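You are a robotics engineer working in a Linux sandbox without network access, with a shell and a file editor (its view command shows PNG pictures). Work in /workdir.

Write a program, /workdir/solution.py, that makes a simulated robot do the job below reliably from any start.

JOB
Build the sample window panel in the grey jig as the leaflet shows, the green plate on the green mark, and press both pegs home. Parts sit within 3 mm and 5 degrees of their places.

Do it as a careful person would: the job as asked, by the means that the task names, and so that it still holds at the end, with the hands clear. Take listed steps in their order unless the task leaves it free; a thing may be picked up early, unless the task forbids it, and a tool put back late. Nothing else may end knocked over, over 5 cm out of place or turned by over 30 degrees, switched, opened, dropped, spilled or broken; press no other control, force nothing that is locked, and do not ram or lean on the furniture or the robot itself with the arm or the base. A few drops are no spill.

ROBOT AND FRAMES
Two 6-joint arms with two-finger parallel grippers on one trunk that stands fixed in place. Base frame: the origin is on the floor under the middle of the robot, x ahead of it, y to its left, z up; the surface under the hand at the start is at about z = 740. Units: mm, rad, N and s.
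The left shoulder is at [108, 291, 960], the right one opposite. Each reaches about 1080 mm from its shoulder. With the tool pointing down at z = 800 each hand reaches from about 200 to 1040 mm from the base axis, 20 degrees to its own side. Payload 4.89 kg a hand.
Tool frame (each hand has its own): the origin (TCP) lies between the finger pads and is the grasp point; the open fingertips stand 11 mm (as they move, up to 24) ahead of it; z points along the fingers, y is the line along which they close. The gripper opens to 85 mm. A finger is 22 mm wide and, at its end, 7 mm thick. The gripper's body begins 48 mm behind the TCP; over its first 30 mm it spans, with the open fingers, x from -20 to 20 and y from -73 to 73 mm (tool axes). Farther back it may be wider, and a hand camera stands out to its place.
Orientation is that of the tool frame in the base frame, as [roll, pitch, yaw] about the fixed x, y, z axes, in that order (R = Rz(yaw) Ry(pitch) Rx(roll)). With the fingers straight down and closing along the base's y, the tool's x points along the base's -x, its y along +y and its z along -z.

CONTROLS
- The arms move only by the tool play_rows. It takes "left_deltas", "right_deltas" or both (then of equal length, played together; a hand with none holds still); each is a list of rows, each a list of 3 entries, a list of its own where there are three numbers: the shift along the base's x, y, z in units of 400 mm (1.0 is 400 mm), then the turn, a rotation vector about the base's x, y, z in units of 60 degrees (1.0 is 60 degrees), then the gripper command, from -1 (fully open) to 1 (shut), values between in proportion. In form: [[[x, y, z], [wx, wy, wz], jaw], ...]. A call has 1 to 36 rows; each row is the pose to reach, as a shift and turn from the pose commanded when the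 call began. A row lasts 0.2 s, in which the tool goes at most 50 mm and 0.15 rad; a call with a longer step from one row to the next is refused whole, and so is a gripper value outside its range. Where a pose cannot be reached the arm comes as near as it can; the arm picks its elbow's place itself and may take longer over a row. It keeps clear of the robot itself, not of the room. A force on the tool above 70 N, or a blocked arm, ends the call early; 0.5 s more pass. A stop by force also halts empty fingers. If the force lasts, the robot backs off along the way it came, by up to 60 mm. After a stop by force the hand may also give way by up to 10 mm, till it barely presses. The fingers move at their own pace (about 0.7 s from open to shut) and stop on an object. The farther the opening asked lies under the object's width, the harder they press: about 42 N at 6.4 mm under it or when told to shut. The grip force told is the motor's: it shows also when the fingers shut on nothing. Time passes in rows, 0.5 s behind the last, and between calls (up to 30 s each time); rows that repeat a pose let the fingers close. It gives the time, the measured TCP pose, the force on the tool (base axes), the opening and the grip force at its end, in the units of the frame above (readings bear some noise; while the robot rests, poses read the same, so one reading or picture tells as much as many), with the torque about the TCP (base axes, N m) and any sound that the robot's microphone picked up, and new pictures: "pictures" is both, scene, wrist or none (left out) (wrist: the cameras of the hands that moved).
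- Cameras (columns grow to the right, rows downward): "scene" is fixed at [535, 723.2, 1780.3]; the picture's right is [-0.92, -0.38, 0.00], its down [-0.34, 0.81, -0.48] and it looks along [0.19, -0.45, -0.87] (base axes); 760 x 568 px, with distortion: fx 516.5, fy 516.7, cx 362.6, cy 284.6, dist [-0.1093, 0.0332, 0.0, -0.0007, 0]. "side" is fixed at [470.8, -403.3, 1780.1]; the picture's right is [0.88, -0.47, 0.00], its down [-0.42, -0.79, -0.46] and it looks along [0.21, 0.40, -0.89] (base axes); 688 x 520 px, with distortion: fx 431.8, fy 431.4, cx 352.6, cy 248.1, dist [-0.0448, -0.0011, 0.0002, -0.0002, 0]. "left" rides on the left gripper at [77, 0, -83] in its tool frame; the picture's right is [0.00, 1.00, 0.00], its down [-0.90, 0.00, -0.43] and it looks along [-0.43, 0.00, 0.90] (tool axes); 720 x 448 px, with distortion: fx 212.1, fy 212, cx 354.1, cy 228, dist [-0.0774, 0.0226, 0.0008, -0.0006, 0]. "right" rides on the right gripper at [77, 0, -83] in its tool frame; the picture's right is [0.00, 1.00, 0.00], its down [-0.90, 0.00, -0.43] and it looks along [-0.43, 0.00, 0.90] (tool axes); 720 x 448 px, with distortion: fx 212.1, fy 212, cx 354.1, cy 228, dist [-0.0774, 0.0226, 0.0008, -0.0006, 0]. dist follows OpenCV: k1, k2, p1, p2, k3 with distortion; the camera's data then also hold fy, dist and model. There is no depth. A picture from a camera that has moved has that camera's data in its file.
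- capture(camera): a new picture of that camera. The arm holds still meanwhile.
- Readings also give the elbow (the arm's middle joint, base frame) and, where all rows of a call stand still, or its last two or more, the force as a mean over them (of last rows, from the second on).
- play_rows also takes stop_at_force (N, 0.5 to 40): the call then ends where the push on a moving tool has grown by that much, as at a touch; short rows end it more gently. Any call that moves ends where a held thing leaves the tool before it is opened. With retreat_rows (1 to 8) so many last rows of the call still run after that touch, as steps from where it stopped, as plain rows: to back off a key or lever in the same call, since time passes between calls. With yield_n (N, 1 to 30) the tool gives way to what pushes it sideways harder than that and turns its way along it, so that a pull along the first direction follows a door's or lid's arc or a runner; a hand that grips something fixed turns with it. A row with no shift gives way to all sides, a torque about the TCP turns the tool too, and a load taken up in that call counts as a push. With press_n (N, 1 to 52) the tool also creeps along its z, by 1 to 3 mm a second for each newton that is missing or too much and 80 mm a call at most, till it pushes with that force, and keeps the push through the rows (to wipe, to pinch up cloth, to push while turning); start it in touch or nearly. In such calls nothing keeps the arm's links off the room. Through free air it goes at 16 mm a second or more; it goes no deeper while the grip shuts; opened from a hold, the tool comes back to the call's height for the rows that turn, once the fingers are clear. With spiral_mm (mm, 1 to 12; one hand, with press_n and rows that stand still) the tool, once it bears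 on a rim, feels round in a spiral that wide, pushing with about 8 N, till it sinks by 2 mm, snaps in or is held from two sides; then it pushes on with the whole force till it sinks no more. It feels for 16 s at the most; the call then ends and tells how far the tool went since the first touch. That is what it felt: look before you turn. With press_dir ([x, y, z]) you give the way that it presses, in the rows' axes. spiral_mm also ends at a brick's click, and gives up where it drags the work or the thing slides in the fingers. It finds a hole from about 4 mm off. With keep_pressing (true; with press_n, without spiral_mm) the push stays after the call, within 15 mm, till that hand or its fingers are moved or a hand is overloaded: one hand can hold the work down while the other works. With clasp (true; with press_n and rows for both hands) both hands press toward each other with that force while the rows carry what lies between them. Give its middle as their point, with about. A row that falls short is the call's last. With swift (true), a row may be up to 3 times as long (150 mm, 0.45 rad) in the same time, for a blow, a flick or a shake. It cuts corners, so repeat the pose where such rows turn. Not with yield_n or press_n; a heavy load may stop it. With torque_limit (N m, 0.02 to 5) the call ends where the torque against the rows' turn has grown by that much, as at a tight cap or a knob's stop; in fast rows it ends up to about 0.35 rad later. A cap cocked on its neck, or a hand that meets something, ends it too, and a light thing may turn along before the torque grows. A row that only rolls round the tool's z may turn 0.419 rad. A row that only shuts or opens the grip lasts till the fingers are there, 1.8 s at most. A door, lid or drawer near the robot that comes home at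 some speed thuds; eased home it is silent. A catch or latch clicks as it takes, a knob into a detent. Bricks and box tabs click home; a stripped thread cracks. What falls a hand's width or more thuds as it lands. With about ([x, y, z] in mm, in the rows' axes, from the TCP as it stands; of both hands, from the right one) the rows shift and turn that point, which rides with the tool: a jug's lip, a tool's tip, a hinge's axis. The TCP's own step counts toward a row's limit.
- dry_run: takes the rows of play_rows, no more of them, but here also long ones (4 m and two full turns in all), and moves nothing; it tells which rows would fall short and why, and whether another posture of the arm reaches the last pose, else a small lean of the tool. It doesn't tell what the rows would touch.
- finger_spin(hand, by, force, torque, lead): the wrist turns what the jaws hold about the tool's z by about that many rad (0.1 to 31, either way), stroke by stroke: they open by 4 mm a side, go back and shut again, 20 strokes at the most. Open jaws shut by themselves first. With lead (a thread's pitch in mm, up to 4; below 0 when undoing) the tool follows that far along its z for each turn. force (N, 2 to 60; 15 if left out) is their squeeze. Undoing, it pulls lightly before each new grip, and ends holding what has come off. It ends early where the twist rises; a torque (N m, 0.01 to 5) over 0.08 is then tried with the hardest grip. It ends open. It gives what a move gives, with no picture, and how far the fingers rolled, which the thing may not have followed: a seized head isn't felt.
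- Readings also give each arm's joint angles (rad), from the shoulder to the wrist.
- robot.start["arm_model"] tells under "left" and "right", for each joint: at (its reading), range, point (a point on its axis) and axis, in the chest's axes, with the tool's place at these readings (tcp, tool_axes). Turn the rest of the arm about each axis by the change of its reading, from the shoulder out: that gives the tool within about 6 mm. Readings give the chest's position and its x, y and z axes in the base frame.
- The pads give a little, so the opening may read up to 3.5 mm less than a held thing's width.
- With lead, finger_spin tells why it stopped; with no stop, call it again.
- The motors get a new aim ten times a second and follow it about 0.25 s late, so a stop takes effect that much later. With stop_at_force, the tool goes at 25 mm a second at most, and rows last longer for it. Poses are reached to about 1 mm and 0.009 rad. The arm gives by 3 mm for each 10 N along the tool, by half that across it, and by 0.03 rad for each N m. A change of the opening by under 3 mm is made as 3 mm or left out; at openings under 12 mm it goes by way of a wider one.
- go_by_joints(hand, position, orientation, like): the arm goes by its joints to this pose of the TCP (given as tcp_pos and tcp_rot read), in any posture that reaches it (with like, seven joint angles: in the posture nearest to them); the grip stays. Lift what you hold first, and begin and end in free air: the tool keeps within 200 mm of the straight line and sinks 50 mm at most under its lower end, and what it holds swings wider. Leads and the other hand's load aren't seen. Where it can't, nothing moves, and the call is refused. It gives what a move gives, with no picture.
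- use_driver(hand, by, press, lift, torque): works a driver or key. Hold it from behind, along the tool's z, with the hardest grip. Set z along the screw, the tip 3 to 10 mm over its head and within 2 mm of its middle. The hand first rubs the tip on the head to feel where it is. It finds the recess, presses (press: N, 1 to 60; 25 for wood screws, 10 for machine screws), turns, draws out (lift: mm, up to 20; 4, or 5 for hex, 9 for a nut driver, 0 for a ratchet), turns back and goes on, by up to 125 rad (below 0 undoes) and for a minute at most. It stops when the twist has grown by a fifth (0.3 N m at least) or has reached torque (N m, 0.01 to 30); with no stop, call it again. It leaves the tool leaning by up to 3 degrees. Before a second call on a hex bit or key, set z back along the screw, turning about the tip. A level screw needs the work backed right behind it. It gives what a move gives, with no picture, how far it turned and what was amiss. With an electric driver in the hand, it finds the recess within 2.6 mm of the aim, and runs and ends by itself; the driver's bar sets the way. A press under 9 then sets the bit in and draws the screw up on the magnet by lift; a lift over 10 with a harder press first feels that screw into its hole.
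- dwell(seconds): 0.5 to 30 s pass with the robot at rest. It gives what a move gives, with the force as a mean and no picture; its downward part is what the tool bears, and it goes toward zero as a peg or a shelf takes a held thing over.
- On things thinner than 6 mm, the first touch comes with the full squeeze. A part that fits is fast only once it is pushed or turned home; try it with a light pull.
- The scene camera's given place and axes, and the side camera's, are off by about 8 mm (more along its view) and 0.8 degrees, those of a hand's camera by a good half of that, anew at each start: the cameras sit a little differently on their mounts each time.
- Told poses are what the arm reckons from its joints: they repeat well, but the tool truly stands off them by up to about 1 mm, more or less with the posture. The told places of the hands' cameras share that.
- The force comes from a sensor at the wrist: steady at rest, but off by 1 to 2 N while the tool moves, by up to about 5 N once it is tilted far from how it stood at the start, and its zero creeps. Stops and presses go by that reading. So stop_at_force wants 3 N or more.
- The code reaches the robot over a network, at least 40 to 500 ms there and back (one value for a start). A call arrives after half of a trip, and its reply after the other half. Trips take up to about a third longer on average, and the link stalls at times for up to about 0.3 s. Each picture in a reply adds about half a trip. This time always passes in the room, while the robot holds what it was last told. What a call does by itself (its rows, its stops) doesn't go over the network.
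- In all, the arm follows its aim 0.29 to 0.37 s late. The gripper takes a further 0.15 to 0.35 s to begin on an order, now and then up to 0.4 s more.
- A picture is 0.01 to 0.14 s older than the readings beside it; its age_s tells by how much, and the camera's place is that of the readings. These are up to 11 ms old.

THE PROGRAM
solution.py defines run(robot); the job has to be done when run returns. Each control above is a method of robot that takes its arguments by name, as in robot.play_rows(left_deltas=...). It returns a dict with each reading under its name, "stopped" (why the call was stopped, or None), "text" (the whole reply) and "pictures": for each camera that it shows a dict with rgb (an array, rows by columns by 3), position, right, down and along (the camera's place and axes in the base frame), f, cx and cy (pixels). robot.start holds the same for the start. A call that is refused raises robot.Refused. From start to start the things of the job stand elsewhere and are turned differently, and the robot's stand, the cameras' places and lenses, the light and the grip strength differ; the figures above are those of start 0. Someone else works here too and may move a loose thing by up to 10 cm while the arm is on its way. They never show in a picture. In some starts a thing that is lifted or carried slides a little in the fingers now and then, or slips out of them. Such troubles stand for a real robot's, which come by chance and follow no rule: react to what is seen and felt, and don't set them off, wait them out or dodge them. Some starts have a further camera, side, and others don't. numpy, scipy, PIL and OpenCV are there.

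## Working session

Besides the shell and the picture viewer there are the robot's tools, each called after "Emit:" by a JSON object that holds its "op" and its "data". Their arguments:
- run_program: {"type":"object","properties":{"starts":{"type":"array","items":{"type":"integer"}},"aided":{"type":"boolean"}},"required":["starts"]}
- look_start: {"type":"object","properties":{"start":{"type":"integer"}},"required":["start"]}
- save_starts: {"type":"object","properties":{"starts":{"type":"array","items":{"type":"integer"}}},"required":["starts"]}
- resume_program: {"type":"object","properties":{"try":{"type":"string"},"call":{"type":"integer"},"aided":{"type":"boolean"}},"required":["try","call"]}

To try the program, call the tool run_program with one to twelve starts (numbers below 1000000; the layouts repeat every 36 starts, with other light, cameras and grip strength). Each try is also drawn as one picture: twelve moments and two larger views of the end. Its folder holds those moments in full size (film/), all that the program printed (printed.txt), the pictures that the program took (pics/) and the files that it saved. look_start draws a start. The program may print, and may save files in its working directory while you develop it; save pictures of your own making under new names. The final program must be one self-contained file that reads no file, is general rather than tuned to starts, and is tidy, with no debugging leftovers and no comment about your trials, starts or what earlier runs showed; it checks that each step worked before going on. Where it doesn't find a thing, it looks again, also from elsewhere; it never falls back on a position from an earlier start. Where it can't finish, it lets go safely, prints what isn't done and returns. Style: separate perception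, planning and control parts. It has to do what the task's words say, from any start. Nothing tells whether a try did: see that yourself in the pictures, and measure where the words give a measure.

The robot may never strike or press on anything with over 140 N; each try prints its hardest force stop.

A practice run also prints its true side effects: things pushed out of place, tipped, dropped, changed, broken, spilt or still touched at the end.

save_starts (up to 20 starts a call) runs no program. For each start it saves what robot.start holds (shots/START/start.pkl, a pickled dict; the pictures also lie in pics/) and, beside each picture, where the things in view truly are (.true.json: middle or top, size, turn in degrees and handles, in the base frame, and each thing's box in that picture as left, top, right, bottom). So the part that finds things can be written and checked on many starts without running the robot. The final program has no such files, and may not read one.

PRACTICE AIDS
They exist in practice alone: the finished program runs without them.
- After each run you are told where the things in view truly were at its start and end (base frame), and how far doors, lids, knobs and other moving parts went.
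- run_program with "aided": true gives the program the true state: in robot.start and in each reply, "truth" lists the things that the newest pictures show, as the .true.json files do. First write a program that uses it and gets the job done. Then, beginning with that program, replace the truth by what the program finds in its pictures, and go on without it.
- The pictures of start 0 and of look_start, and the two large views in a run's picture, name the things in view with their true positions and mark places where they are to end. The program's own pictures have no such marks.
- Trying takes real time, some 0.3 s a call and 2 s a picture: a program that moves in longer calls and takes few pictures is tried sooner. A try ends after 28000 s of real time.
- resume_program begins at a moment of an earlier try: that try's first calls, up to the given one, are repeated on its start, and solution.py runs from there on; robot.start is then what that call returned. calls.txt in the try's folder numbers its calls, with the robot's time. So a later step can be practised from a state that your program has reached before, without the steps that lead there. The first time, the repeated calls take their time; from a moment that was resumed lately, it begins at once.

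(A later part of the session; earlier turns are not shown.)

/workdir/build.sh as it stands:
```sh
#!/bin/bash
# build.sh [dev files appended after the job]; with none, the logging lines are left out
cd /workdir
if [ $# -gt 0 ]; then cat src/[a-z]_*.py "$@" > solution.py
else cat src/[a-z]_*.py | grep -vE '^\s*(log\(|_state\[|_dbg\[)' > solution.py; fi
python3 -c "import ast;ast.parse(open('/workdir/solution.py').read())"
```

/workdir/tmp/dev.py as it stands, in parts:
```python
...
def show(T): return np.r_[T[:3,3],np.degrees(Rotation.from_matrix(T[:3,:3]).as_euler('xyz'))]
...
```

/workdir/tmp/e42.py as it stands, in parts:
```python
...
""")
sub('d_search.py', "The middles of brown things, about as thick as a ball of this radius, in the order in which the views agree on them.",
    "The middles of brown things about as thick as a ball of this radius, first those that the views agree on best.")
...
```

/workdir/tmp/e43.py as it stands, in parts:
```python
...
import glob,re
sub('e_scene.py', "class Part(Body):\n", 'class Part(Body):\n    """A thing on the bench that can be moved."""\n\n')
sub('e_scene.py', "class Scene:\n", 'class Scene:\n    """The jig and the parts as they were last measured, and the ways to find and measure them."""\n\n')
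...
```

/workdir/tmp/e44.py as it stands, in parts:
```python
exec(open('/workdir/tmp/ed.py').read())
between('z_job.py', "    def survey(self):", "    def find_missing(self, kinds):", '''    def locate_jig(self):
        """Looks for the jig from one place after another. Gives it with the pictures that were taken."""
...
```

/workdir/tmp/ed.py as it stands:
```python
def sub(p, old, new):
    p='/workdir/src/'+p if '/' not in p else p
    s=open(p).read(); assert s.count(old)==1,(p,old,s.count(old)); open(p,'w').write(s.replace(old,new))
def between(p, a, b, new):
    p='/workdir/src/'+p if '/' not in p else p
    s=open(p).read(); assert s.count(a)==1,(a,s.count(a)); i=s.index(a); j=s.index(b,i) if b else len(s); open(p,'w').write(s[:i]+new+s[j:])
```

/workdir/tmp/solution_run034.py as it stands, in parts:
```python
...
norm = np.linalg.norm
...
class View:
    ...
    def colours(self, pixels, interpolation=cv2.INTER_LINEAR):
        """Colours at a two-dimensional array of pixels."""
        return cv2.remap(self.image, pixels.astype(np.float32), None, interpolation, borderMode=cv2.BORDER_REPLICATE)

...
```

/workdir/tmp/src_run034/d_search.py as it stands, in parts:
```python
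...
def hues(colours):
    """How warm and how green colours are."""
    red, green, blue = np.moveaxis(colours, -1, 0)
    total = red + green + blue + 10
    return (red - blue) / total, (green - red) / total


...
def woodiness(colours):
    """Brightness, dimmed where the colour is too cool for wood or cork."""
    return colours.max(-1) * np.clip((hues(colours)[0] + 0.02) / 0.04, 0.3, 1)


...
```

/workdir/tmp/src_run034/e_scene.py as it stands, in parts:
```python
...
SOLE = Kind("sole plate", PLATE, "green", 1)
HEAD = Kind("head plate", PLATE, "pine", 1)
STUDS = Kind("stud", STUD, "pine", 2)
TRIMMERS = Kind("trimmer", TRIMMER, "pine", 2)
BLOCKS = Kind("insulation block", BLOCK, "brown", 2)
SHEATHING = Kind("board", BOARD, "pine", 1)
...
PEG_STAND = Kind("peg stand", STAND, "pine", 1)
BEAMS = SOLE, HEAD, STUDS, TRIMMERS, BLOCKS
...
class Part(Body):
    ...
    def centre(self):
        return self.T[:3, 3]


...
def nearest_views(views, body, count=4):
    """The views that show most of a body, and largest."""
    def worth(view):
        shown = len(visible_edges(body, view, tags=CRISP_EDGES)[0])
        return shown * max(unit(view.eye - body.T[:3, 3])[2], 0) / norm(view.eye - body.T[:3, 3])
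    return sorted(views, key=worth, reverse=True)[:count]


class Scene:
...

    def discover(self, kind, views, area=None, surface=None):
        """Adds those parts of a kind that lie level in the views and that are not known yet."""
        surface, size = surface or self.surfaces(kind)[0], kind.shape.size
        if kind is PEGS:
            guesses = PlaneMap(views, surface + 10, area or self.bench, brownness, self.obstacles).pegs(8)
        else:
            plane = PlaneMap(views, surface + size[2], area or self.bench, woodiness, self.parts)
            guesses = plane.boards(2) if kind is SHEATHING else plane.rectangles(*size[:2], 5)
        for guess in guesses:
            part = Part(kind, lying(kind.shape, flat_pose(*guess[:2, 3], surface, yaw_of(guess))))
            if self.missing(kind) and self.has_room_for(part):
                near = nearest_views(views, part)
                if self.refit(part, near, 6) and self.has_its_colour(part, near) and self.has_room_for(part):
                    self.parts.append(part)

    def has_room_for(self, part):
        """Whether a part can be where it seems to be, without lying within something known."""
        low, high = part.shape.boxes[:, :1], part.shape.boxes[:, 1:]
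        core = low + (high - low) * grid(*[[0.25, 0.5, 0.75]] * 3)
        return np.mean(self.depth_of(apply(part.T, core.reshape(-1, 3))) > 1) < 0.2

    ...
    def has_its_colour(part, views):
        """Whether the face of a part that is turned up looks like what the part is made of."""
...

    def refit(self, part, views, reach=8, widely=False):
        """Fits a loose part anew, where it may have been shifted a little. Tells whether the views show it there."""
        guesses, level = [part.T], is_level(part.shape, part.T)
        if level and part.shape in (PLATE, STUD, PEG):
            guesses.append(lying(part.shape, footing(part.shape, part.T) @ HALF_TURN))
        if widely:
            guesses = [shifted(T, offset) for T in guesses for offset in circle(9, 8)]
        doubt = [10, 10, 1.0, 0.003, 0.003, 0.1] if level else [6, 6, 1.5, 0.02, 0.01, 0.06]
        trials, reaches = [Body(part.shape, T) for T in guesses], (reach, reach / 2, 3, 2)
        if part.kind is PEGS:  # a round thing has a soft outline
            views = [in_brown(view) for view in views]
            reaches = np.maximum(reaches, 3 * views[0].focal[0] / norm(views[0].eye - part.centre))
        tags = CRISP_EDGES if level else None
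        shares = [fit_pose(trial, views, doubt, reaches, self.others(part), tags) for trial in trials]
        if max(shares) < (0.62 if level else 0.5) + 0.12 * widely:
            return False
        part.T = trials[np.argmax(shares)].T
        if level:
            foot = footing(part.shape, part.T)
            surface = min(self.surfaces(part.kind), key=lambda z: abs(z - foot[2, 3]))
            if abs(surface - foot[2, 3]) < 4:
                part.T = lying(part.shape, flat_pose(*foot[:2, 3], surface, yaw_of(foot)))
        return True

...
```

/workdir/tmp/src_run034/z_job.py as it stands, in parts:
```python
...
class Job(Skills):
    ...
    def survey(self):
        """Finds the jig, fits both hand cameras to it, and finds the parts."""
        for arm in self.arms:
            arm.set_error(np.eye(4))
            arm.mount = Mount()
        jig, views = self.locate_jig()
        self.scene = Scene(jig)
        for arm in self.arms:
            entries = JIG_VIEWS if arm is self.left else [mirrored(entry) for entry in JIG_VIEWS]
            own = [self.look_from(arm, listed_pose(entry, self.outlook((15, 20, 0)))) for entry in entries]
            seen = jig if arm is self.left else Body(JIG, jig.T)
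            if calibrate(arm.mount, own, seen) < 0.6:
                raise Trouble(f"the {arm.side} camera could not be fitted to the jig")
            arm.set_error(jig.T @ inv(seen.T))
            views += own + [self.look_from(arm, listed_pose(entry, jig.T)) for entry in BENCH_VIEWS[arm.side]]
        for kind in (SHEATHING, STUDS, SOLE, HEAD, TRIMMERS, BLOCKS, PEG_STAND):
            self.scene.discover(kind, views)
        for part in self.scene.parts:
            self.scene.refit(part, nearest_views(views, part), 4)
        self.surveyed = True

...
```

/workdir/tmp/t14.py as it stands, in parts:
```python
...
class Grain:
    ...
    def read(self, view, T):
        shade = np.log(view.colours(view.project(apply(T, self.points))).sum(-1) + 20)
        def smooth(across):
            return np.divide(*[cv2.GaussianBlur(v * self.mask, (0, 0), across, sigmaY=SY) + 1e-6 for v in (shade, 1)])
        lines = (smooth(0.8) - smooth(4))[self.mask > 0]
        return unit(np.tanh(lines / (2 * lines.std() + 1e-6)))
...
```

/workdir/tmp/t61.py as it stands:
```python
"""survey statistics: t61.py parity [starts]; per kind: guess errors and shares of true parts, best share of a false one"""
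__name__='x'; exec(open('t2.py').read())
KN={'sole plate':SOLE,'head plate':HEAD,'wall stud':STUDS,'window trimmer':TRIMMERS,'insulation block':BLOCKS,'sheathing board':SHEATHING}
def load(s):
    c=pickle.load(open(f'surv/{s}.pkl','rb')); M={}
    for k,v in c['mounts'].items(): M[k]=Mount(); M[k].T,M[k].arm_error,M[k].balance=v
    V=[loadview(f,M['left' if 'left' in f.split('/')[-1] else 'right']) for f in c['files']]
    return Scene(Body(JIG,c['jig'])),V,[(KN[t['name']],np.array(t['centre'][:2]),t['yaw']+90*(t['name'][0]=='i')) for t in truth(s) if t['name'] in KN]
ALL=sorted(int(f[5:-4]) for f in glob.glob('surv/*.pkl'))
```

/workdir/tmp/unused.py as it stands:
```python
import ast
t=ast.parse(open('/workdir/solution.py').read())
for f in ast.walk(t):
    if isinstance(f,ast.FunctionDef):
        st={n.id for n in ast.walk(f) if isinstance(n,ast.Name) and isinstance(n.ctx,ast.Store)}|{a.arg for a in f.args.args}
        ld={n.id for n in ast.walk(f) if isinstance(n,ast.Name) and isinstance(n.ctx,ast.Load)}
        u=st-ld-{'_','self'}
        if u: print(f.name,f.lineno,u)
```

```bash
cd /workdir/tmp && cat o0.txt o1.txt; cat > t63.py <<'E'
import pickle,sys,numpy as np
R=sum((pickle.load(open(f'rows_{sys.argv[1]}_{i}.pkl','rb')) for i in (0,1)),[])
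for k in dict.fromkeys(r[1] for r in R):
    t=[r for r in R if r[1]==k and r[4]<4.5]; f=[r for r in R if r[1]==k and r[4]>=4.5 and r[6] and r[7]]
    print(k,len(t),'true lowest',[(r[0],round(r[5],2)) for r in sorted(t,key=lambda r:r[5])[:6]],'colour fails',[r[0] for r in t if not r[6]])
    print('    guess err',[(r[0],round(r[3],1)) for r in sorted(t,key=lambda r:-r[3])[:5]],'ranks',np.bincount([r[2] for r in t]).tolist())
    print('    false highest',[(r[0],r[2],round(r[4]),round(r[5],2)) for r in sorted(f,key=lambda r:-r[5])[:8]])
E
python3 t63.py old
(python3 t62.py 0 new > n0.txt 2>&1 & python3 t62.py 1 new > n1.txt 2>&1; wait) > /dev/null 2>&1 &
```

```text
real	21m7.598s
user	18m49.710s
sys	1m36.884s
MISS 3607 stud [[0.0, 1.52, 1.78, 0.99], [1.0, 6.81, 5.84, 0.36], [2.0, 119.61, 119.2, 0.6], [3.0, 486.92, 480.16, 0.65], [4.0, 536.54, 531.62, 0.27]]

real	21m8.965s
user	19m0.951s
sys	1m30.770s
board 72 true lowest [(88, 0.93), (34, 0.94), (135, 0.94), (136, 0.96), (25, 0.96), (132, 0.96)] colour fails []
    guess err [(70, np.float64(2.7)), (34, np.float64(2.0)), (89, np.float64(1.9)), (18, np.float64(1.9)), (132, np.float64(1.8))] ranks [72]
    false highest [(24, 1, 726, 0.34), (1, 1, 37, 0.32), (3601, 1, 727, 0.31), (132, 1, 728, 0.31), (42, 1, 38, 0.31), (3600, 1, 721, 0.3), (18, 1, 38, 0.29), (72, 1, 720, 0.29)]
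stud 143 true lowest [(135, 0.94), (3600, 0.96), (77, 0.96), (3600, 0.97), (3602, 0.97), (6, 0.97)] colour fails []
    guess err [(22, np.float64(5.4)), (23, np.float64(5.4)), (84, np.float64(4.7)), (20, np.float64(4.7)), (49, np.float64(4.3))] ranks [72, 71]
    false highest [(74, 3, 175, 0.76), (126, 3, 175, 0.75), (18, 3, 178, 0.75), (24, 2, 150, 0.75), (3601, 3, 159, 0.74), (134, 2, 215, 0.74), (46, 2, 205, 0.74), (54, 3, 177, 0.74)]
sole plate 72 true lowest [(133, 0.86), (3607, 0.91), (135, 0.92), (27, 0.94), (3600, 0.94), (136, 0.94)] colour fails []
    guess err [(3607, np.float64(5.5)), (18, np.float64(5.2)), (132, np.float64(5.0)), (24, np.float64(5.0)), (22, np.float64(4.8))] ranks [29, 43]
    false highest []
head plate 72 true lowest [(13, 0.84), (80, 0.9), (136, 0.92), (88, 0.93), (37, 0.94), (126, 0.94)] colour fails []
    guess err [(64, np.float64(6.5)), (132, np.float64(4.6)), (84, np.float64(4.6)), (24, np.float64(4.4)), (3602, np.float64(4.3))] ranks [72]
    false highest [(86, 1, 747, 0.66), (128, 3, 762, 0.65), (20, 1, 764, 0.63), (87, 3, 430, 0.61), (35, 2, 366, 0.59), (88, 4, 567, 0.58), (126, 3, 634, 0.58), (3601, 4, 344, 0.57)]
trimmer 144 true lowest [(57, 0.97), (21, 0.97), (24, 0.97), (128, 0.98), (23, 0.98), (31, 0.98)] colour fails []
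    guess err [(22, np.float64(4.9)), (57, np.float64(4.9)), (27, np.float64(4.7)), (130, np.float64(4.6)), (10, np.float64(4.5))] ranks [72, 72]
    false highest [(83, 3, 292, 0.49), (37, 3, 386, 0.46), (126, 3, 192, 0.4), (80, 4, 229, 0.36), (25, 2, 207, 0.36), (24, 3, 189, 0.36), (3607, 3, 556, 0.35), (24, 2, 267, 0.35)]
insulation block 143 true lowest [(83, 0.84), (32, 0.92), (133, 0.93), (10, 0.94), (3601, 0.94), (57, 0.96)] colour fails []
    guess err [(3602, np.float64(7.6)), (88, np.float64(5.2)), (3604, np.float64(5.0)), (132, np.float64(5.0)), (87, np.float64(5.0))] ranks [72, 71]
    false highest [(89, 1, 5, 0.98), (37, 4, 815, 0.35), (1, 4, 825, 0.2)]
```

```bash
sleep 570; cat /workdir/tmp/n0.txt /workdir/tmp/n1.txt; ps aux | grep t62 | wc -l
```

```text
3
```

```bash
cd /workdir && cat src/n_skills.py
```

```text
# ======================================================================================
# Control: skills
# ======================================================================================

GIVE = 0.8  # mm for each N by which the foot of a held part yields


class NoWay(Trouble):
    """No free path to a pose was found."""


class Snag(Trouble):
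    """A held part did not go into its seat."""


class NotHome(Trouble):
    """A part that was put into its seat is not right in it."""


class Skills:
    """What the two arms can do with a part. Each skill checks its result, and raises Trouble if it is not right."""

    def __init__(self, robot):
        self.link = Link(robot)
        self.left, self.right = self.arms = Arm(self.link, "left"), Arm(self.link, "right")
        self.scene = None
        self.part, self.move = None, None  # what is being worked on

    # ---- moving about ----

    def park(self, arm):
        if norm(arm.aim[:3, 3] - parking(arm)[:3, 3]) > 20:
            self.go(arm, parking(arm))

    def go(self, arm, goal):
        if self.scene:
            rows = plan_route(self.scene, arm, arm.aim, goal, arm.opening, arm.held, arm.hold)
        else:
            rows = arm.kinematics.line(arm.aim, goal)
        if rows is None:
            raise NoWay(f"the {arm.side} arm has no free way")
        if rows:
            arm.follow(rows)

    def travel(self, arm, goal):
        """Takes one hand to a pose, with the other out of its way."""
        self.park(self.right if arm is self.left else self.left)
        self.go(arm, goal)

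    def look_from(self, arm, tool, room=20):
        """Takes a picture from a tool pose, or from as near to it as the hand comes freely."""
        tool = within_reach(arm, tool)
        while self.scene and arm_clearance(self.scene, arm, tool, arm.opening) < room:
            tool = within_reach(arm, shifted(tool, Z * 20))
        self.travel(arm, tool)
        return arm.look()

    def nearest_arm(self, point):
        """The arm that is nearest to a point, and the heading from its base to there."""
        arm = min(self.arms, key=lambda arm: norm(point - arm.kinematics.base))
        return arm, arm.kinematics.heading_to(point)

    # ---- taking and leaving ----

    def check_place(self, part, view):
        """Updates a loose part, unless it is hidden, and its neighbours from a view. Tells how far off it was."""
        before = part.centre
        if len(visible_edges(part, view, self.scene.others(part))[0]) < 18:
            return 0.0
        if not self.scene.find_again(part, [view]) or self.scene.find_hole(part, [view]):
            raise Trouble(f"the {part.kind.name} is not where it was")
        for other in self.scene.loose():
            if other is not part and is_level(other.shape, other.T) and norm(other.centre - part.centre) < 200:
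                self.scene.refit(other, [view], 5)
        return norm(part.centre - before)

    def pick(self, move):
        """Takes a part from in front of the hand and lifts it."""
        arm, part, grasp = move.arm, move.part, move.grasp
        out, tool = way_out(part.T, grasp), part.T @ grasp.tool
        rise = max(apply(part.T, part.shape.bulk) @ out) + 12 - apply(tool, Z * finger_tip(grasp.width)) @ out
        arm.ask_opening(grasp.opening)
        arm.move(shifted(tool, out * rise))
        if self.check_place(part, arm.look()) > 12:
            raise Trouble(f"the {part.kind.name} has been moved")
        tool = part.T @ grasp.tool
        if norm(difference(shifted(tool, out * rise), arm.aim) * [1, 1, 1, 50, 50, 50]) > 2:
            arm.move(shifted(tool, out * rise))
        if arm.feel(tool, 8) and (arm.tool - tool)[:3, 3] @ out > 2.5:
            self.scene.failed_picks.append(tool)
            raise Trouble(f"the fingers met something at the {part.kind.name}")
        arm.set_opening(0)
        log("   gripped", arm.opening, arm.reading("gripper_force"), arm.push)
        if not grasp.width - 4 < arm.opening < (grasp.width + 4 if move.final else grasp.opening - 2):
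            arm.set_opening(grasp.opening)
            self.scene.failed_picks.append(tool)
            raise Trouble(f"the fingers did not close on the {part.kind.name}")
        arm.take(part, hold_of(grasp, inv(part.T) @ arm.tool))
        if part.kind is not PEGS and (move.final or is_level(part.shape, move.start)):
            view = arm.look()
            if part.kind in BEAMS and abs(slid_by(part, [view])) > 12:
                self.release(move)
                raise Trouble(f"the {part.kind.name} has been moved")
            arm.watch = HoldWatch(part, view, arm.pads) if move.final else None
        arm.move(shifted(arm.aim, Z * LIFT), 30)

    def release(self, move):
        arm, out = move.arm, way_out(move.part.T, move.grasp)
        arm.held = None
        arm.set_opening(move.grasp.width + 10)
        arm.move(shifted(arm.aim, out * LIFT), 30)

    def set_down(self, move):
        arm = move.arm
        tool = move.goal @ inv(arm.hold)
        self.travel(arm, shifted(tool, Z * LIFT))
        arm.feel(shifted(tool, Z * 8), 5)
        arm.feel(shifted(arm.aim, -Z * 18), 4, 1.8)
        log("   set down", tool_error(arm, tool), arm.push)
        move.part.T = move.goal
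        self.release(move)

    def press(self, point, force, rub=0.0):
        """Presses down on a point with the shut fingers, circling by rub. Tells how far above it they came to rest."""
        arm, heading = self.nearest_arm(point)
        tool = tool_pose(point + Z * finger_tip(0), heading)
        arm.ask_opening(0)
        self.travel(arm, shifted(tool, Z * 75))
        if arm.feel(shifted(tool, Z * 25), 4) or arm.feel(shifted(tool, -Z * 8), 4, 3):
            for _ in range(4):
                before = arm.tool[2, 3]
                arm.play([shifted(arm.aim, offset) for offset in circle(rub, 7)] + [arm.aim], press_n=force)
                log("      pressed", tool_error(arm, tool), arm.push)
                if before - arm.tool[2, 3] < 0.7:
                    break
        height = arm.tool[2, 3] - tool[2, 3]
        arm.move(shifted(arm.tool, Z * 60), 20)
        return height

    def drag(self, stroke):
        """Sets the shut fingers down, and draws them along with a light press."""
        arm, tool, way = stroke
        arm.ask_opening(0)
        self.travel(arm, shifted(tool, Z * LIFT))
        if arm.feel(shifted(tool, Z * 20), 4) or arm.feel(shifted(tool, -Z * 10), 4, 3):
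            arm.play(straight(arm.aim, shifted(arm.aim, way), int(norm(way) / 3)), press_n=7, press_dir=[0, 0, -1])
            log("   dragged", way, tool_error(arm, shifted(tool, way)), arm.push)
        arm.move(shifted(arm.tool, Z * LIFT), 20)

    # ---- seating ----

    def check_hold(self, arm):
        """Measures how the held part sits in the fingers; gives the angle by which it has swung there."""
        part, before = arm.held, arm.hold
        T = arm.watch.follow(arm.look(), part.T, arm.pads)
        if T is None:
            raise Trouble(f"the {part.kind.name} is not seen in the fingers")
        arm.take(part, inv(arm.tool) @ T)
        return abs(difference(arm.hold, before)[4])

    def guide(self, arm, poses, force=25):
        """Takes the held part through these poses. Tells whether it was stopped."""
        return bool(arm.play([T @ inv(arm.hold) for T in poses], stop_at_force=force))

    def slide(self, arm, start, way):
        """Slides the held part from a pose till it bears on a wall. Tells how far it was sent and where it first touched.

        A wall that belongs to a loose part gives way, so a light push counts too if it lasts.
        """
        touches = []
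        for sent in np.arange(1.2, 9, 1.2):
            self.guide(arm, straight(arm.aim @ arm.hold, shifted(start, way * sent)))
            log("      slide", round(sent, 1), tool_error(arm), "F", arm.push @ _state["seat"][:3, :3])
            push = -arm.push @ way
            touches = touches + [sent - push * GIVE] if push > 0.9 else []
            if push > 1.8 or len(touches) > 1:
                return sent, min(touches)
        raise Snag(f"the {arm.held.kind.name} met no wall")

    def enter(self, arm, entry, depth):
        """Starts the held part into its seat corner first, the way one does it by hand. Gives the seat as it was felt.

        The corner dips in well clear of the walls and is slid against the end wall. The other end follows and
        feels for its own wall; then both are slid against the side walls, and the part is righted.
        """
        lengthwise, sideways = entry.outward
        rise, roll, inside, aside = depth + 5, rad(14), -3.5, -4.0
        arm.move(entry.pose(inside, aside, -8, rise, roll) @ inv(arm.hold), 20)
        arm.follow([arm.aim] * 2)
        self.guide(arm, straight(arm.aim @ arm.hold, entry.pose(inside, aside, depth, rise, roll), 5, 1))
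        sent, first = np.array(self.slide(arm, entry.pose(-1.5, aside, depth, rise, roll), lengthwise)) - 1.5
        self.guide(arm, straight(arm.aim @ arm.hold, entry.pose(sent, aside, depth, 0, roll), 4, 1))
        _, play = self.slide(arm, entry.pose(first, aside, depth, 0, roll), -lengthwise)
        along = first - play / 2
        across = self.slide(arm, entry.pose(along, -2.5, depth, 0, roll), sideways)[1] - 2.5 + depth * np.tan(roll)
        self.guide(arm, straight(arm.aim @ arm.hold, entry.pose(along, across + 0.8, depth), 6, 2))
        log("      righted", round(first, 1), round(play, 1), round(across, 1), tool_error(arm), "F", arm.push @ _state["seat"][:3, :3])
        felt = shifted(entry.seat, lengthwise * along + sideways * (across - 0.6))
        self.guide(arm, straight(arm.aim @ arm.hold, shifted(felt, Z * (entry.rim - depth)), 1, 2))
        return felt

    def lower(self, arm, seat, heights):
        """Works the held part down to these heights over its seat, giving way to its side walls."""
        for height in heights:
            stopped = self.guide(arm, rocking(arm.aim @ arm.hold, shifted(seat, Z * height), arm.held.shape.size[0]), 20)
            log("      lowered", height, stopped, tool_error(arm), "F", arm.push @ _state["seat"][:3, :3])
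            if self.check_hold(arm) * arm.held.shape.size[0] / 2 > 4 or stopped:
                raise Snag(f"the {arm.held.kind.name} has caught")
            push = arm.push @ seat[:3, 1]
            seat = seat @ pose(Y * np.clip(push - np.clip(push, -0.8, 0.8), -2, 2) * GIVE)
        return seat

    def fit_beam(self, arm, seat, attempt):
        """Takes the held beam from over its seat down into it."""
        part = arm.held
        entry = Entry(part, seat, arm.kinematics.base)
        if attempt % 2:
            entry = Entry(part, seat, apply(seat, entry.corner * [-1, 1, 1]))
        last = max(release_height(part), 3)
        stages = [height for height in (entry.rim - 14, entry.rim - 36) if height > last + 4]
        felt = self.lower(arm, self.enter(arm, entry, (5.5, 7.0, 4.5)[attempt % 3]), stages + [last])
        if not release_height(part):
            arm.feel(shifted(felt, -Z * 4) @ inv(arm.hold), 7, 1.5)
        return seat

    def lay_board(self, arm, seat):
        arm.move(shifted(seat, Z * 16) @ inv(arm.hold), 20)
        arm.feel(shifted(seat, -Z * 4) @ inv(arm.hold), 3.5, 1.5)
        return seat

    def sight_hole(self, arm, seat):
        """Measures the held peg and the board's hole in one picture. Gives the peg's seat under that hole."""
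        peg, mouth = arm.held, apply(seat, X * PEG.neck)
        over = shifted(seat, Z * (PEG_SHANK + 12)) @ inv(arm.hold)
        arm.move(shifted(over, -26 * unit(over[:3, 0] * [1, 1, 0])), 20)
        arm.follow([arm.aim] * 2)
        view, face = arm.look(), apply(peg.T, -X * PEG.end)
        hole, head = find_ring(BOARD_HOLE, mouth, view, (4, 0.3)), find_ring(PEG_FACE, face, view, (4, 4))
        if head is None:
            raise Trouble("the peg is not seen in the fingers")
        log("      sighted", None if hole is None else (hole - mouth) @ flat(over), (head - face) @ flat(over), "misfit", board_misfit(self.scene, mouth) @ flat(over))
        sight = head - view.eye
        arm.take(peg, inv(arm.tool) @ shifted(peg.T, view.eye + sight * (face - view.eye)[2] / sight[2] - face))
        return seat if hole is None else shifted(seat, hole - mouth)

    def dab(self, arm, tool, reach):
        """Lowers the held peg through a tool pose till it bears. Tells how far under that pose it came to rest.

        It is lifted first, since dragging its tip would swing it round in the fingers.
        """
        above = shifted(tool, Z * 2.5)
        lifted = shifted(arm.aim, Z * max(above[2, 3] - arm.aim[2, 3], 0))
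        arm.play([lifted] * 2 + arm.kinematics.line(lifted, above, 10) + [above])
        arm.feel(shifted(tool, -Z * reach), 5, 1.3)
        log("      dab", (arm.tool - tool)[:3, 3] @ flat(tool), arm.push @ flat(tool))
        return tool[2, 3] - arm.tool[2, 3]

    def peg_takes(self, arm, tool):
        """Whether the held peg goes into the plate's hole from a tool pose at which it stands on the plate."""
        if self.dab(arm, tool, 8) < 1.8:
            return False
        arm.feel(shifted(tool, -Z * 14), 18, 1.5)
        log("      firm", (arm.tool - tool)[:3, 3] @ flat(tool), arm.push @ flat(tool))
        return tool[2, 3] - arm.tool[2, 3] > 3.8

    def start_peg(self, arm, seat):
        """Sets the held peg through the board's hole into the plate's. On the way it draws the board into line."""
        board, misfit = self.scene.seated(SHEATHING)[0], board_misfit(self.scene, seat[:3, 3])
        rim = shifted(self.sight_hole(arm, seat), Z * (PEG_SHANK + 3)) @ inv(arm.hold)
        beside = 12 * unit((board.centre - seat[:3, 3]) * [1, 1, 0])
        rim = shifted(rim, -Z * self.dab(arm, shifted(rim, beside), 12))
        through = next((offset for offset in dab_pattern(4.0) if self.dab(arm, shifted(rim, offset), 7) > 5), None)
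        if through is None:
            raise Trouble("the peg did not find the board's hole")
        on_plate = shifted(rim, through + misfit - Z * BOARD_THICKNESS)
        for offset in dab_pattern(4.4):
            if self.peg_takes(arm, shifted(on_plate, board_shift(self.scene, offset))):
                return shifted(seat, misfit)
        raise Trouble("the peg did not find the plate's hole")

    def put_in(self, arm, seat, attempt):
        if arm.held.kind is SHEATHING:
            return self.lay_board(arm, seat)
        if arm.held.kind is PEGS:
            return self.start_peg(arm, seat)
        return self.fit_beam(arm, seat, attempt)

    def seat(self, move):
        """Carries the held part to its seat, puts it in and lets it go. Gives the seat as it was found."""
        arm, part, seat = move.arm, move.part, move.goal
        _state["seat"] = seat
        self.travel(arm, shifted(seat, Z * LIFT) @ inv(arm.hold))
        for attempt in range(3):
            if part.kind is not PEGS:
                self.check_hold(arm)
            if not can_release(self.scene, arm, part, move.grasp, seat, arm.hold, True):
                break
            try:
                part.T = seat = self.put_in(arm, seat, attempt)
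                log("   down", tool_error(arm), arm.push)
                self.release(move)
                return seat
            except Snag as snag:
                log("SNAG", snag)
                print("Setback:", snag)
                arm.play(arm.kinematics.line(arm.aim, shifted(arm.aim, Z * (seat[2, 3] + LIFT + 15 - part.centre[2])), 10))
        raise Trouble(f"the {part.kind.name} does not go in as it is held")

    # ---- checking ----

    def block_is_home(self, block, seat):
        height = self.press(apply(seat, Z * BLOCK.size[2] / 2), 15)
        log("   block height", round(height, 1))
        block.T = shifted(seat, Z * height)
        return abs(height) < TOLERANCE

    def view_hole(self, seat):
        arm, heading = self.nearest_arm(seat[:3, 3])
        arm.ask_opening(85)
        return self.look_from(arm, aimed_at(seat[:3, 3], 185, heading))

    def peg_is_home(self, peg, seat):
        """Presses a peg right down if it stands upright in its hole. One that binds is eased with a circling press."""
        face = apply(seat, -X * PEG.end)
        head = find_ring(PEG_FACE, face + Z * PEG_PROUD, self.view_hole(seat), (4, 8))
        log("   peg stands", None if head is None else head - face)
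        if head is None or norm((head - face)[:2]) > 7:
            return False
        for force, rub, leeway in ((45, 0, 1.8), (25, 3, 0), (50, 0, TOLERANCE)):
            height = self.press(face, force, rub)
            log("   peg height", round(height, 1))
            peg.T = shifted(seat, Z * height)
            if abs(height) < leeway:
                return True
        return False

    def view_jig(self, arm):
        """Two pictures of the frame, from far enough apart to tell heights well."""
        near, far = (apply(self.scene.jig.T, (0, y, TIMBER_HEIGHT)) for y in (-50, 50))
        pitch = next((p for p in rad([-15, -5, 5]) if arm.kinematics.reaches(aimed_at(far, 220, 0, p), 10)), rad(15))
        arm.ask_opening(85)
        tools = aimed_at(near, 220, 0, pitch + rad(25)), aimed_at(far, 220, 0, pitch)
        return [self.look_from(arm, tool) for tool in tools]

    def is_seen_home(self, part, seat, views, felt_down=False):
        """Measures a part in its seat. Unless an end stands clearly proud, it is taken to lie flat in there."""
        if not felt_down and self.scene.refit_seated(part, seat, views, False) and off_seat(part, seat)[:, 2].max() > 2.5:
            log("   proud", off_seat(part, seat).ravel())
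            return False
        seen = self.scene.refit_seated(part, seat, views, True)
        log("   seated at", seen, show(inv(self.scene.jig.T) @ part.T), off_seat(part, seat).ravel())
        return seen and np.abs(off_seat(part, seat)).max() < TOLERANCE

    def timber_is_home(self, arm, part, seat):
        """Measures a beam or the board, closer if in doubt. One that seems to stand proud is pressed down and felt."""
        if self.is_seen_home(part, seat, [arm.look()]) or self.is_seen_home(part, seat, self.view_jig(arm)):
            return True
        proud = off_seat(part, seat)[:, 2]
        for _ in range(3 if proud.max() > 2.5 else 0):
            heights = [self.press(end, 20) for end in ends_of(part.shape, seat)[np.argsort(-proud)]]
            log("   felt heights", np.round(heights, 1))
            if np.abs(heights).max() < 2:
                return self.is_seen_home(part, seat, self.view_jig(arm), felt_down=True)
        return False

    def confirm(self, arm, part, seat):
        """Makes sure that a part lies right in a seat."""
        self.part, part.seat = part, None
        if part.kind is BLOCKS:
            home = self.block_is_home(part, seat)
        elif part.kind is PEGS:
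            home = self.peg_is_home(part, seat)
        else:
            home = self.timber_is_home(arm, part, seat)
        if not home:
            raise NotHome(f"the {part.kind.name} is not home")
        part.seat = seat

    # ---- whole moves ----

    def transfer(self, move, plan):
        """Looks at a part from where it will be taken, plans anew from what is seen, and carries the move out."""
        def hover():
            return shifted(part.T @ move.grasp.tool, way_out(part.T, move.grasp) * LIFT)

        part = self.part = move.part
        for _ in range(3):
            arm, tool = move.arm, part.T @ move.grasp.tool
            arm.ask_opening(85 if is_level(part.shape, part.T) and part.kind is not PEGS else move.grasp.opening)
            self.check_place(part, self.look_from(arm, hover(), 0))
            move = self.move = plan(part)
            if not move:
                self.scene.failed_picks.append(tool)
                raise Trouble(f"no hand can take the {part.kind.name}")
            if move.arm is arm:
                break
        log("move", part.kind.name, gdesc(move), show(part.T))
        if norm(difference(hover(), move.arm.aim) * [1, 1, 1, 99, 99, 99]) > 25:
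            self.travel(move.arm, hover())
        self.pick(move)
        if move.final:
            self.confirm(move.arm, part, self.seat(move))
        else:
            self.set_down(move)

    def back_off(self):
        """Raises the hands that are low, straight up."""
        for arm in self.arms:
            if arm.aim[2, 3] < self.scene.table_z + 170:
                arm.play(arm.kinematics.line(arm.aim, within_reach(arm, shifted(arm.aim, Z * 100), 2), 15))

    def put_aside(self):
        """Puts the held part down on a free place, or back where it was, or with no way to either, straight down."""
        arm, part, grasp = self.move[:3]
        places = (place for turns in rests_of(part) for place in staging_places(self.scene, part, turns))
        usable = (place for place in places if (place @ inv(arm.hold))[2, 2] < -0.5
                  and can_release(self.scene, arm, part, grasp, place, arm.hold, False))
        try:
            self.set_down(self.move._replace(goal=next(usable, self.move.start)))
        except NoWay:
            arm.feel(shifted(arm.aim, Z * (self.scene.table_z - arm.aim[2, 3])), 4)
            self.release(self.move)
            raise
```

```bash
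cd /workdir/tmp; for i in $(seq 57); do pgrep -f t62.py >/dev/null || break; sleep 10; done; cat n0.txt n1.txt; pgrep -f t62.py | wc -l
```

```text
2
```

```bash
cd /workdir/tmp; for i in $(seq 57); do pgrep -f "t62.py [01]" >/dev/null || break; sleep 10; done; cat n0.txt n1.txt; python3 t63.py new
```

```text
board 72 true lowest [(88, 0.93), (34, 0.94), (135, 0.94), (136, 0.96), (25, 0.96), (132, 0.96)] colour fails []
    guess err [(70, np.float64(2.7)), (34, np.float64(2.0)), (89, np.float64(1.9)), (18, np.float64(1.9)), (132, np.float64(1.8))] ranks [72]
    false highest [(24, 1, 726, 0.34), (1, 1, 37, 0.32), (3601, 1, 727, 0.31), (132, 1, 728, 0.31), (42, 1, 38, 0.31), (3600, 1, 721, 0.3), (18, 1, 38, 0.29), (72, 1, 720, 0.29)]
stud 144 true lowest [(135, 0.94), (3607, 0.94), (3600, 0.96), (77, 0.96), (3600, 0.97), (3602, 0.97)] colour fails []
    guess err [(22, np.float64(5.4)), (23, np.float64(5.4)), (84, np.float64(4.7)), (20, np.float64(4.7)), (49, np.float64(4.3))] ranks [72, 72]
    false highest [(74, 3, 175, 0.76), (126, 3, 175, 0.75), (18, 3, 178, 0.75), (24, 2, 150, 0.75), (3601, 3, 159, 0.74), (134, 2, 215, 0.74), (46, 2, 205, 0.74), (54, 3, 177, 0.74)]
sole plate 72 true lowest [(133, 0.86), (3607, 0.91), (135, 0.92), (27, 0.94), (3600, 0.94), (136, 0.94)] colour fails []
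    guess err [(3607, np.float64(5.5)), (18, np.float64(5.2)), (132, np.float64(5.0)), (24, np.float64(5.0)), (22, np.float64(4.8))] ranks [29, 43]
    false highest []
head plate 72 true lowest [(13, 0.84), (80, 0.9), (136, 0.92), (88, 0.93), (37, 0.94), (126, 0.94)] colour fails []
    guess err [(132, np.float64(4.6)), (84, np.float64(4.6)), (24, np.float64(4.4)), (3602, np.float64(4.3)), (134, np.float64(4.1))] ranks [72]
    false highest [(86, 1, 747, 0.66), (128, 3, 762, 0.65), (20, 1, 764, 0.63), (87, 3, 430, 0.61), (35, 2, 366, 0.59), (88, 4, 567, 0.58), (126, 3, 634, 0.58), (3601, 4, 344, 0.57)]
trimmer 144 true lowest [(57, 0.97), (21, 0.97), (24, 0.97), (128, 0.98), (23, 0.98), (31, 0.98)] colour fails []
    guess err [(22, np.float64(4.9)), (57, np.float64(4.9)), (27, np.float64(4.7)), (130, np.float64(4.6)), (10, np.float64(4.5))] ranks [72, 72]
    false highest [(83, 3, 292, 0.49), (37, 3, 386, 0.46), (126, 3, 192, 0.4), (19, 3, 395, 0.38), (23, 4, 368, 0.37), (24, 2, 267, 0.35), (3605, 3, 324, 0.35), (25, 4, 535, 0.34)]
insulation block 143 true lowest [(83, 0.84), (32, 0.92), (133, 0.93), (10, 0.94), (3601, 0.94), (57, 0.96)] colour fails []
    guess err [(3602, np.float64(7.6)), (88, np.float64(5.2)), (3604, np.float64(5.0)), (132, np.float64(5.0)), (87, np.float64(5.0))] ranks [72, 71]
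    false highest [(89, 1, 5, 0.98), (37, 4, 815, 0.35), (1, 4, 825, 0.2)]
```

```bash
cd /workdir/tmp && python3 - <<'E'
from ed import sub
sub('d_search.py','''    """Brightness, dimmed where the colour is too cool for wood or cork."""
    return colours.max(-1) * np.clip((hues(colours)[0] + 0.02) / 0.04, 0.3, 1)
''','''    """Brightness, dimmed where the colour is too cool for wood or cork. What is overexposed has no hue to go by."""
    brightness = colours.max(-1)
    return brightness * np.clip(np.maximum((hues(colours)[0] + 0.02) / 0.04, (brightness - 235) / 15), 0.3, 1)
''')
sub('e_scene.py','''    def discover(self, kind, views, area=None, surface=None):
        """Adds those parts of a kind that lie level in the views and that are not known yet."""
''','''    def discover(self, kind, views, area=None, surface=None, least=0.0):
        """Adds those parts of a kind that lie level in the views and that are not known yet.

        With least, at least that share of their edges has to show.
        """
''')
sub('e_scene.py','''if self.refit(part, near, 6) and self.has_its_colour(part, near) and self.has_room_for(part):''',
 '''if self.refit(part, near, 6, least=least) and self.has_its_colour(part, near) and self.has_room_for(part):''')
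sub('e_scene.py','''    def refit(self, part, views, reach=8, widely=False):''','''    def refit(self, part, views, reach=8, widely=False, least=0.0):''')
sub('e_scene.py','''        if max(shares) < (0.62 if level else 0.5) + 0.12 * widely:''','''        if max(shares) < max(least, (0.62 if level else 0.5) + 0.12 * widely):''')
sub('z_job.py','''        for kind in (SHEATHING, STUDS, SOLE, HEAD, TRIMMERS, BLOCKS, PEG_STAND):
            self.scene.discover(kind, views)
''','''        for kind in (SHEATHING, *BEAMS):  # while little is known, one kind of beam could pass for another
            self.scene.discover(kind, views, least=0.8)
        self.scene.discover(PEG_STAND, views)
''')
E
cat > t64.py <<'E'
"""survey regression on the cached surveys: t64.py parity"""
exec(open('t61.py').read())
for s in ALL[int(sys.argv[1])::2]:
    sc,V,T=load(s); t=time.time()
    for kind in (SHEATHING, STUDS, SOLE, HEAD, TRIMMERS, BLOCKS): sc.discover(kind,V,least=0.8)
    sc.discover(PEG_STAND,V)
    for p in sc.parts: sc.refit(p,nearest_views(V,p),4)
    err=[min((norm(p.centre[:2]-c) for p in sc.parts if p.kind is k),default=99) for k,c,y in T]
    print(s,'%.0fs'%(time.time()-t),len(sc.parts),'maxerr %.1f'%max(err),flush=True)
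E
head -12 dev.py; grep -n "BEAMS" ../src/*.py | head -20
```

```text
import glob,json,pickle,sys,time
for _f in sorted(glob.glob('/workdir/src/[a-y]_*.py')): exec(compile(open(_f).read(),_f,'exec'))
_state={}; _dbg=[]
def log(*a):
    if "-v" in sys.argv: print(*a)
np.set_printoptions(precision=2,suppress=True,linewidth=170)
CAM_IN_TOOL=pose([77,0,-83],np.array([[0,1,0],[-np.cos(0.4451),0,-np.sin(0.4451)],[-np.sin(0.4451),0,np.cos(0.4451)]]).T)
def loadview(png,mount,opening=85.,held=False):
    p=json.load(open(png[:-4]+'.json')); p['rgb']=cv2.imread(png)[...,::-1].copy()
    v=View(p,mount,None,gripper_boxes(opening)[:2 if held else None]); v.name=png
    if 'left' in png or 'right' in png: v.told_tool=v.told@inv(CAM_IN_TOOL)
    return v
../src/e_scene.py:14:BEAMS = SOLE, HEAD, STUDS, TRIMMERS, BLOCKS
../src/e_scene.py:114:                for other in self.loose(*BEAMS) if other is not part}
../src/e_scene.py:287:            if part.kind in BEAMS and is_level(part.shape, part.T):
../src/e_scene.py:292:            if part.kind not in BEAMS or norm(part.centre - before) < 4:
../src/n_skills.py:101:            if part.kind in BEAMS and abs(slid_by(part, [view])) > 12:
../src/z_job.py:71:        for kind in (SHEATHING, *BEAMS):  # while little is known, one kind of beam could pass for another
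```

```bash
cd /workdir/tmp && python3 - <<'E'
from ed import sub
sub('z_job.py','''        for kind in (SHEATHING, *BEAMS):  # while little is known, one kind of beam could pass for another
            self.scene.discover(kind, views, least=0.8)
''','''        for kind in (SHEATHING, STUDS, SOLE, HEAD, TRIMMERS, BLOCKS):
            self.scene.discover(kind, views, least=0.8)  # while few are known, one kind could pass for another
''')
E
(python3 t64.py 0 > r0.txt 2>&1 & python3 t64.py 1 > r1.txt 2>&1; wait) ; cat r0.txt r1.txt | tr '\n' ';'
```

```text
Still running in the background as job /tmp/bash_jobs.1000/ca7389e384f2 (pid 14356).
```

```bash
cd /workdir/tmp; for i in $(seq 57); do pgrep -f "t64.py [01]" >/dev/null || break; sleep 10; done; cat r0.txt r1.txt | tr '\n' ';'
```

```text
1 37s 10 maxerr 1.6;6 37s 10 maxerr 2.2;10 40s 10 maxerr 2.4;18 38s 10 maxerr 3.5;20 34s 10 maxerr 2.2;22 39s 10 maxerr 2.8;24 49s 10 maxerr 1.8;26 45s 10 maxerr 1.3;28 40s 10 maxerr 0.9;30 41s 10 maxerr 2.2;32 43s 10 maxerr 2.0;34 37s 10 maxerr 3.8;37 41s 10 maxerr 1.5;42 39s 10 maxerr 1.1;46 46s 10 maxerr 1.4;54 46s 10 maxerr 2.5;57 43s 10 maxerr 1.1;64 45s 10 maxerr 1.6;72 38s 10 maxerr 1.6;76 42s 10 maxerr 1.1;79 47s 10 maxerr 1.6;83 40s 10 maxerr 1.2;86 41s 10 maxerr 2.1;88 40s 10 maxerr 1.9;117 41s 10 maxerr 1.9;127 44s 10 maxerr 1.5;129 41s 10 maxerr 3.0;131 43s 10 maxerr 0.9;133 40s 10 maxerr 2.3;135 41s 10 maxerr 1.7;3600 39s 10 maxerr 2.0;3602 41s 10 maxerr 2.4;3604 31s 10 maxerr 2.4;3606 42s 10 maxerr 1.0;3608 40s 10 maxerr 1.1;3611 43s 10 maxerr 1.8;2 41s 10 maxerr 2.5;9 38s 10 maxerr 1.3;13 36s 10 maxerr 0.8;19 39s 10 maxerr 1.5;21 31s 10 maxerr 2.0;23 43s 10 maxerr 1.7;25 50s 10 maxerr 1.2;27 45s 10 maxerr 1.6;29 42s 10 maxerr 1.8;31 42s 10 maxerr 1.3;33 43s 10 maxerr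 1.6;35 45s 10 maxerr 1.7;39 39s 10 maxerr 1.4;45 43s 10 maxerr 0.5;49 43s 10 maxerr 2.7;55 40s 10 maxerr 1.1;58 42s 10 maxerr 1.7;70 45s 10 maxerr 2.6;74 43s 10 maxerr 0.9;77 41s 10 maxerr 1.6;80 44s 10 maxerr 1.0;84 42s 10 maxerr 1.9;87 43s 10 maxerr 2.4;89 39s 10 maxerr 4.7;126 39s 10 maxerr 1.4;128 41s 10 maxerr 1.2;130 41s 10 maxerr 1.3;132 40s 10 maxerr 3.0;134 45s 10 maxerr 2.1;136 42s 10 maxerr 1.7;3601 39s 10 maxerr 1.8;3603 37s 10 maxerr 1.8;3605 36s 10 maxerr 1.6;3607 46s 10 maxerr 3.4;3610 39s 10 maxerr 1.0;3612 44s 10 maxerr 1.2;
```

```bash
cd /workdir && ./build.sh && python3 tmp/lint.py; python3 tmp/unused.py; diff solution.py tmp/solution_run034.py; md5sum solution.py; cp solution.py tmp/solution_run036.py; rm -rf tmp/src_run036; cp -r src tmp/src_run036; df -h /workdir | tail -1
```

```text
undefined {}
unknown attrs {'arm': 1921, 'goal': 1926, 'final': 2189, 'face': 1411, 'width': 1436, 'grasp': 1887, 'SIDEWAYS': 602, 'cost': 1406, 'GRAIN_STEPS': 612, 'start': 1448, '_replace': 2207}
unused ['run']
long lines 0 lines 2440
702,704c702,703
<     """Brightness, dimmed where the colour is too cool for wood or cork. What is overexposed has no hue to go by."""
<     brightness = colours.max(-1)
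<     return brightness * np.clip(np.maximum((hues(colours)[0] + 0.02) / 0.04, (brightness - 235) / 15), 0.3, 1)
---
>     """Brightness, dimmed where the colour is too cool for wood or cork."""
>     return colours.max(-1) * np.clip((hues(colours)[0] + 0.02) / 0.04, 0.3, 1)
1022,1026c1021,1022
<     def discover(self, kind, views, area=None, surface=None, least=0.0):
<         """Adds those parts of a kind that lie level in the views and that are not known yet.
< 
<         With least, at least that share of their edges has to show.
<         """
---
>     def discover(self, kind, views, area=None, surface=None):
>         """Adds those parts of a kind that lie level in the views and that are not known yet."""
1037c1033
<                 if self.refit(part, near, 6, least=least) and self.has_its_colour(part, near) and self.has_room_for(part):
---
>                 if self.refit(part, near, 6) and self.has_its_colour(part, near) and self.has_room_for(part):
1160c1156
<     def refit(self, part, views, reach=8, widely=False, least=0.0):
---
>     def refit(self, part, views, reach=8, widely=False):
1174c1170
<         if max(shares) < max(least, (0.62 if level else 0.5) + 0.12 * widely):
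---
>         if max(shares) < (0.62 if level else 0.5) + 0.12 * widely:
2284,2286c2280,2281
<         for kind in (SHEATHING, STUDS, SOLE, HEAD, TRIMMERS, BLOCKS):
<             self.scene.discover(kind, views, least=0.8)  # while few are known, one kind could pass for another
<         self.scene.discover(PEG_STAND, views)
---
>         for kind in (SHEATHING, STUDS, SOLE, HEAD, TRIMMERS, BLOCKS, PEG_STAND):
>             self.scene.discover(kind, views)
b65c9422ed2127bc2e7d5f8842b98674  solution.py
/dev/vda        252G   12G   71G  14% /
```

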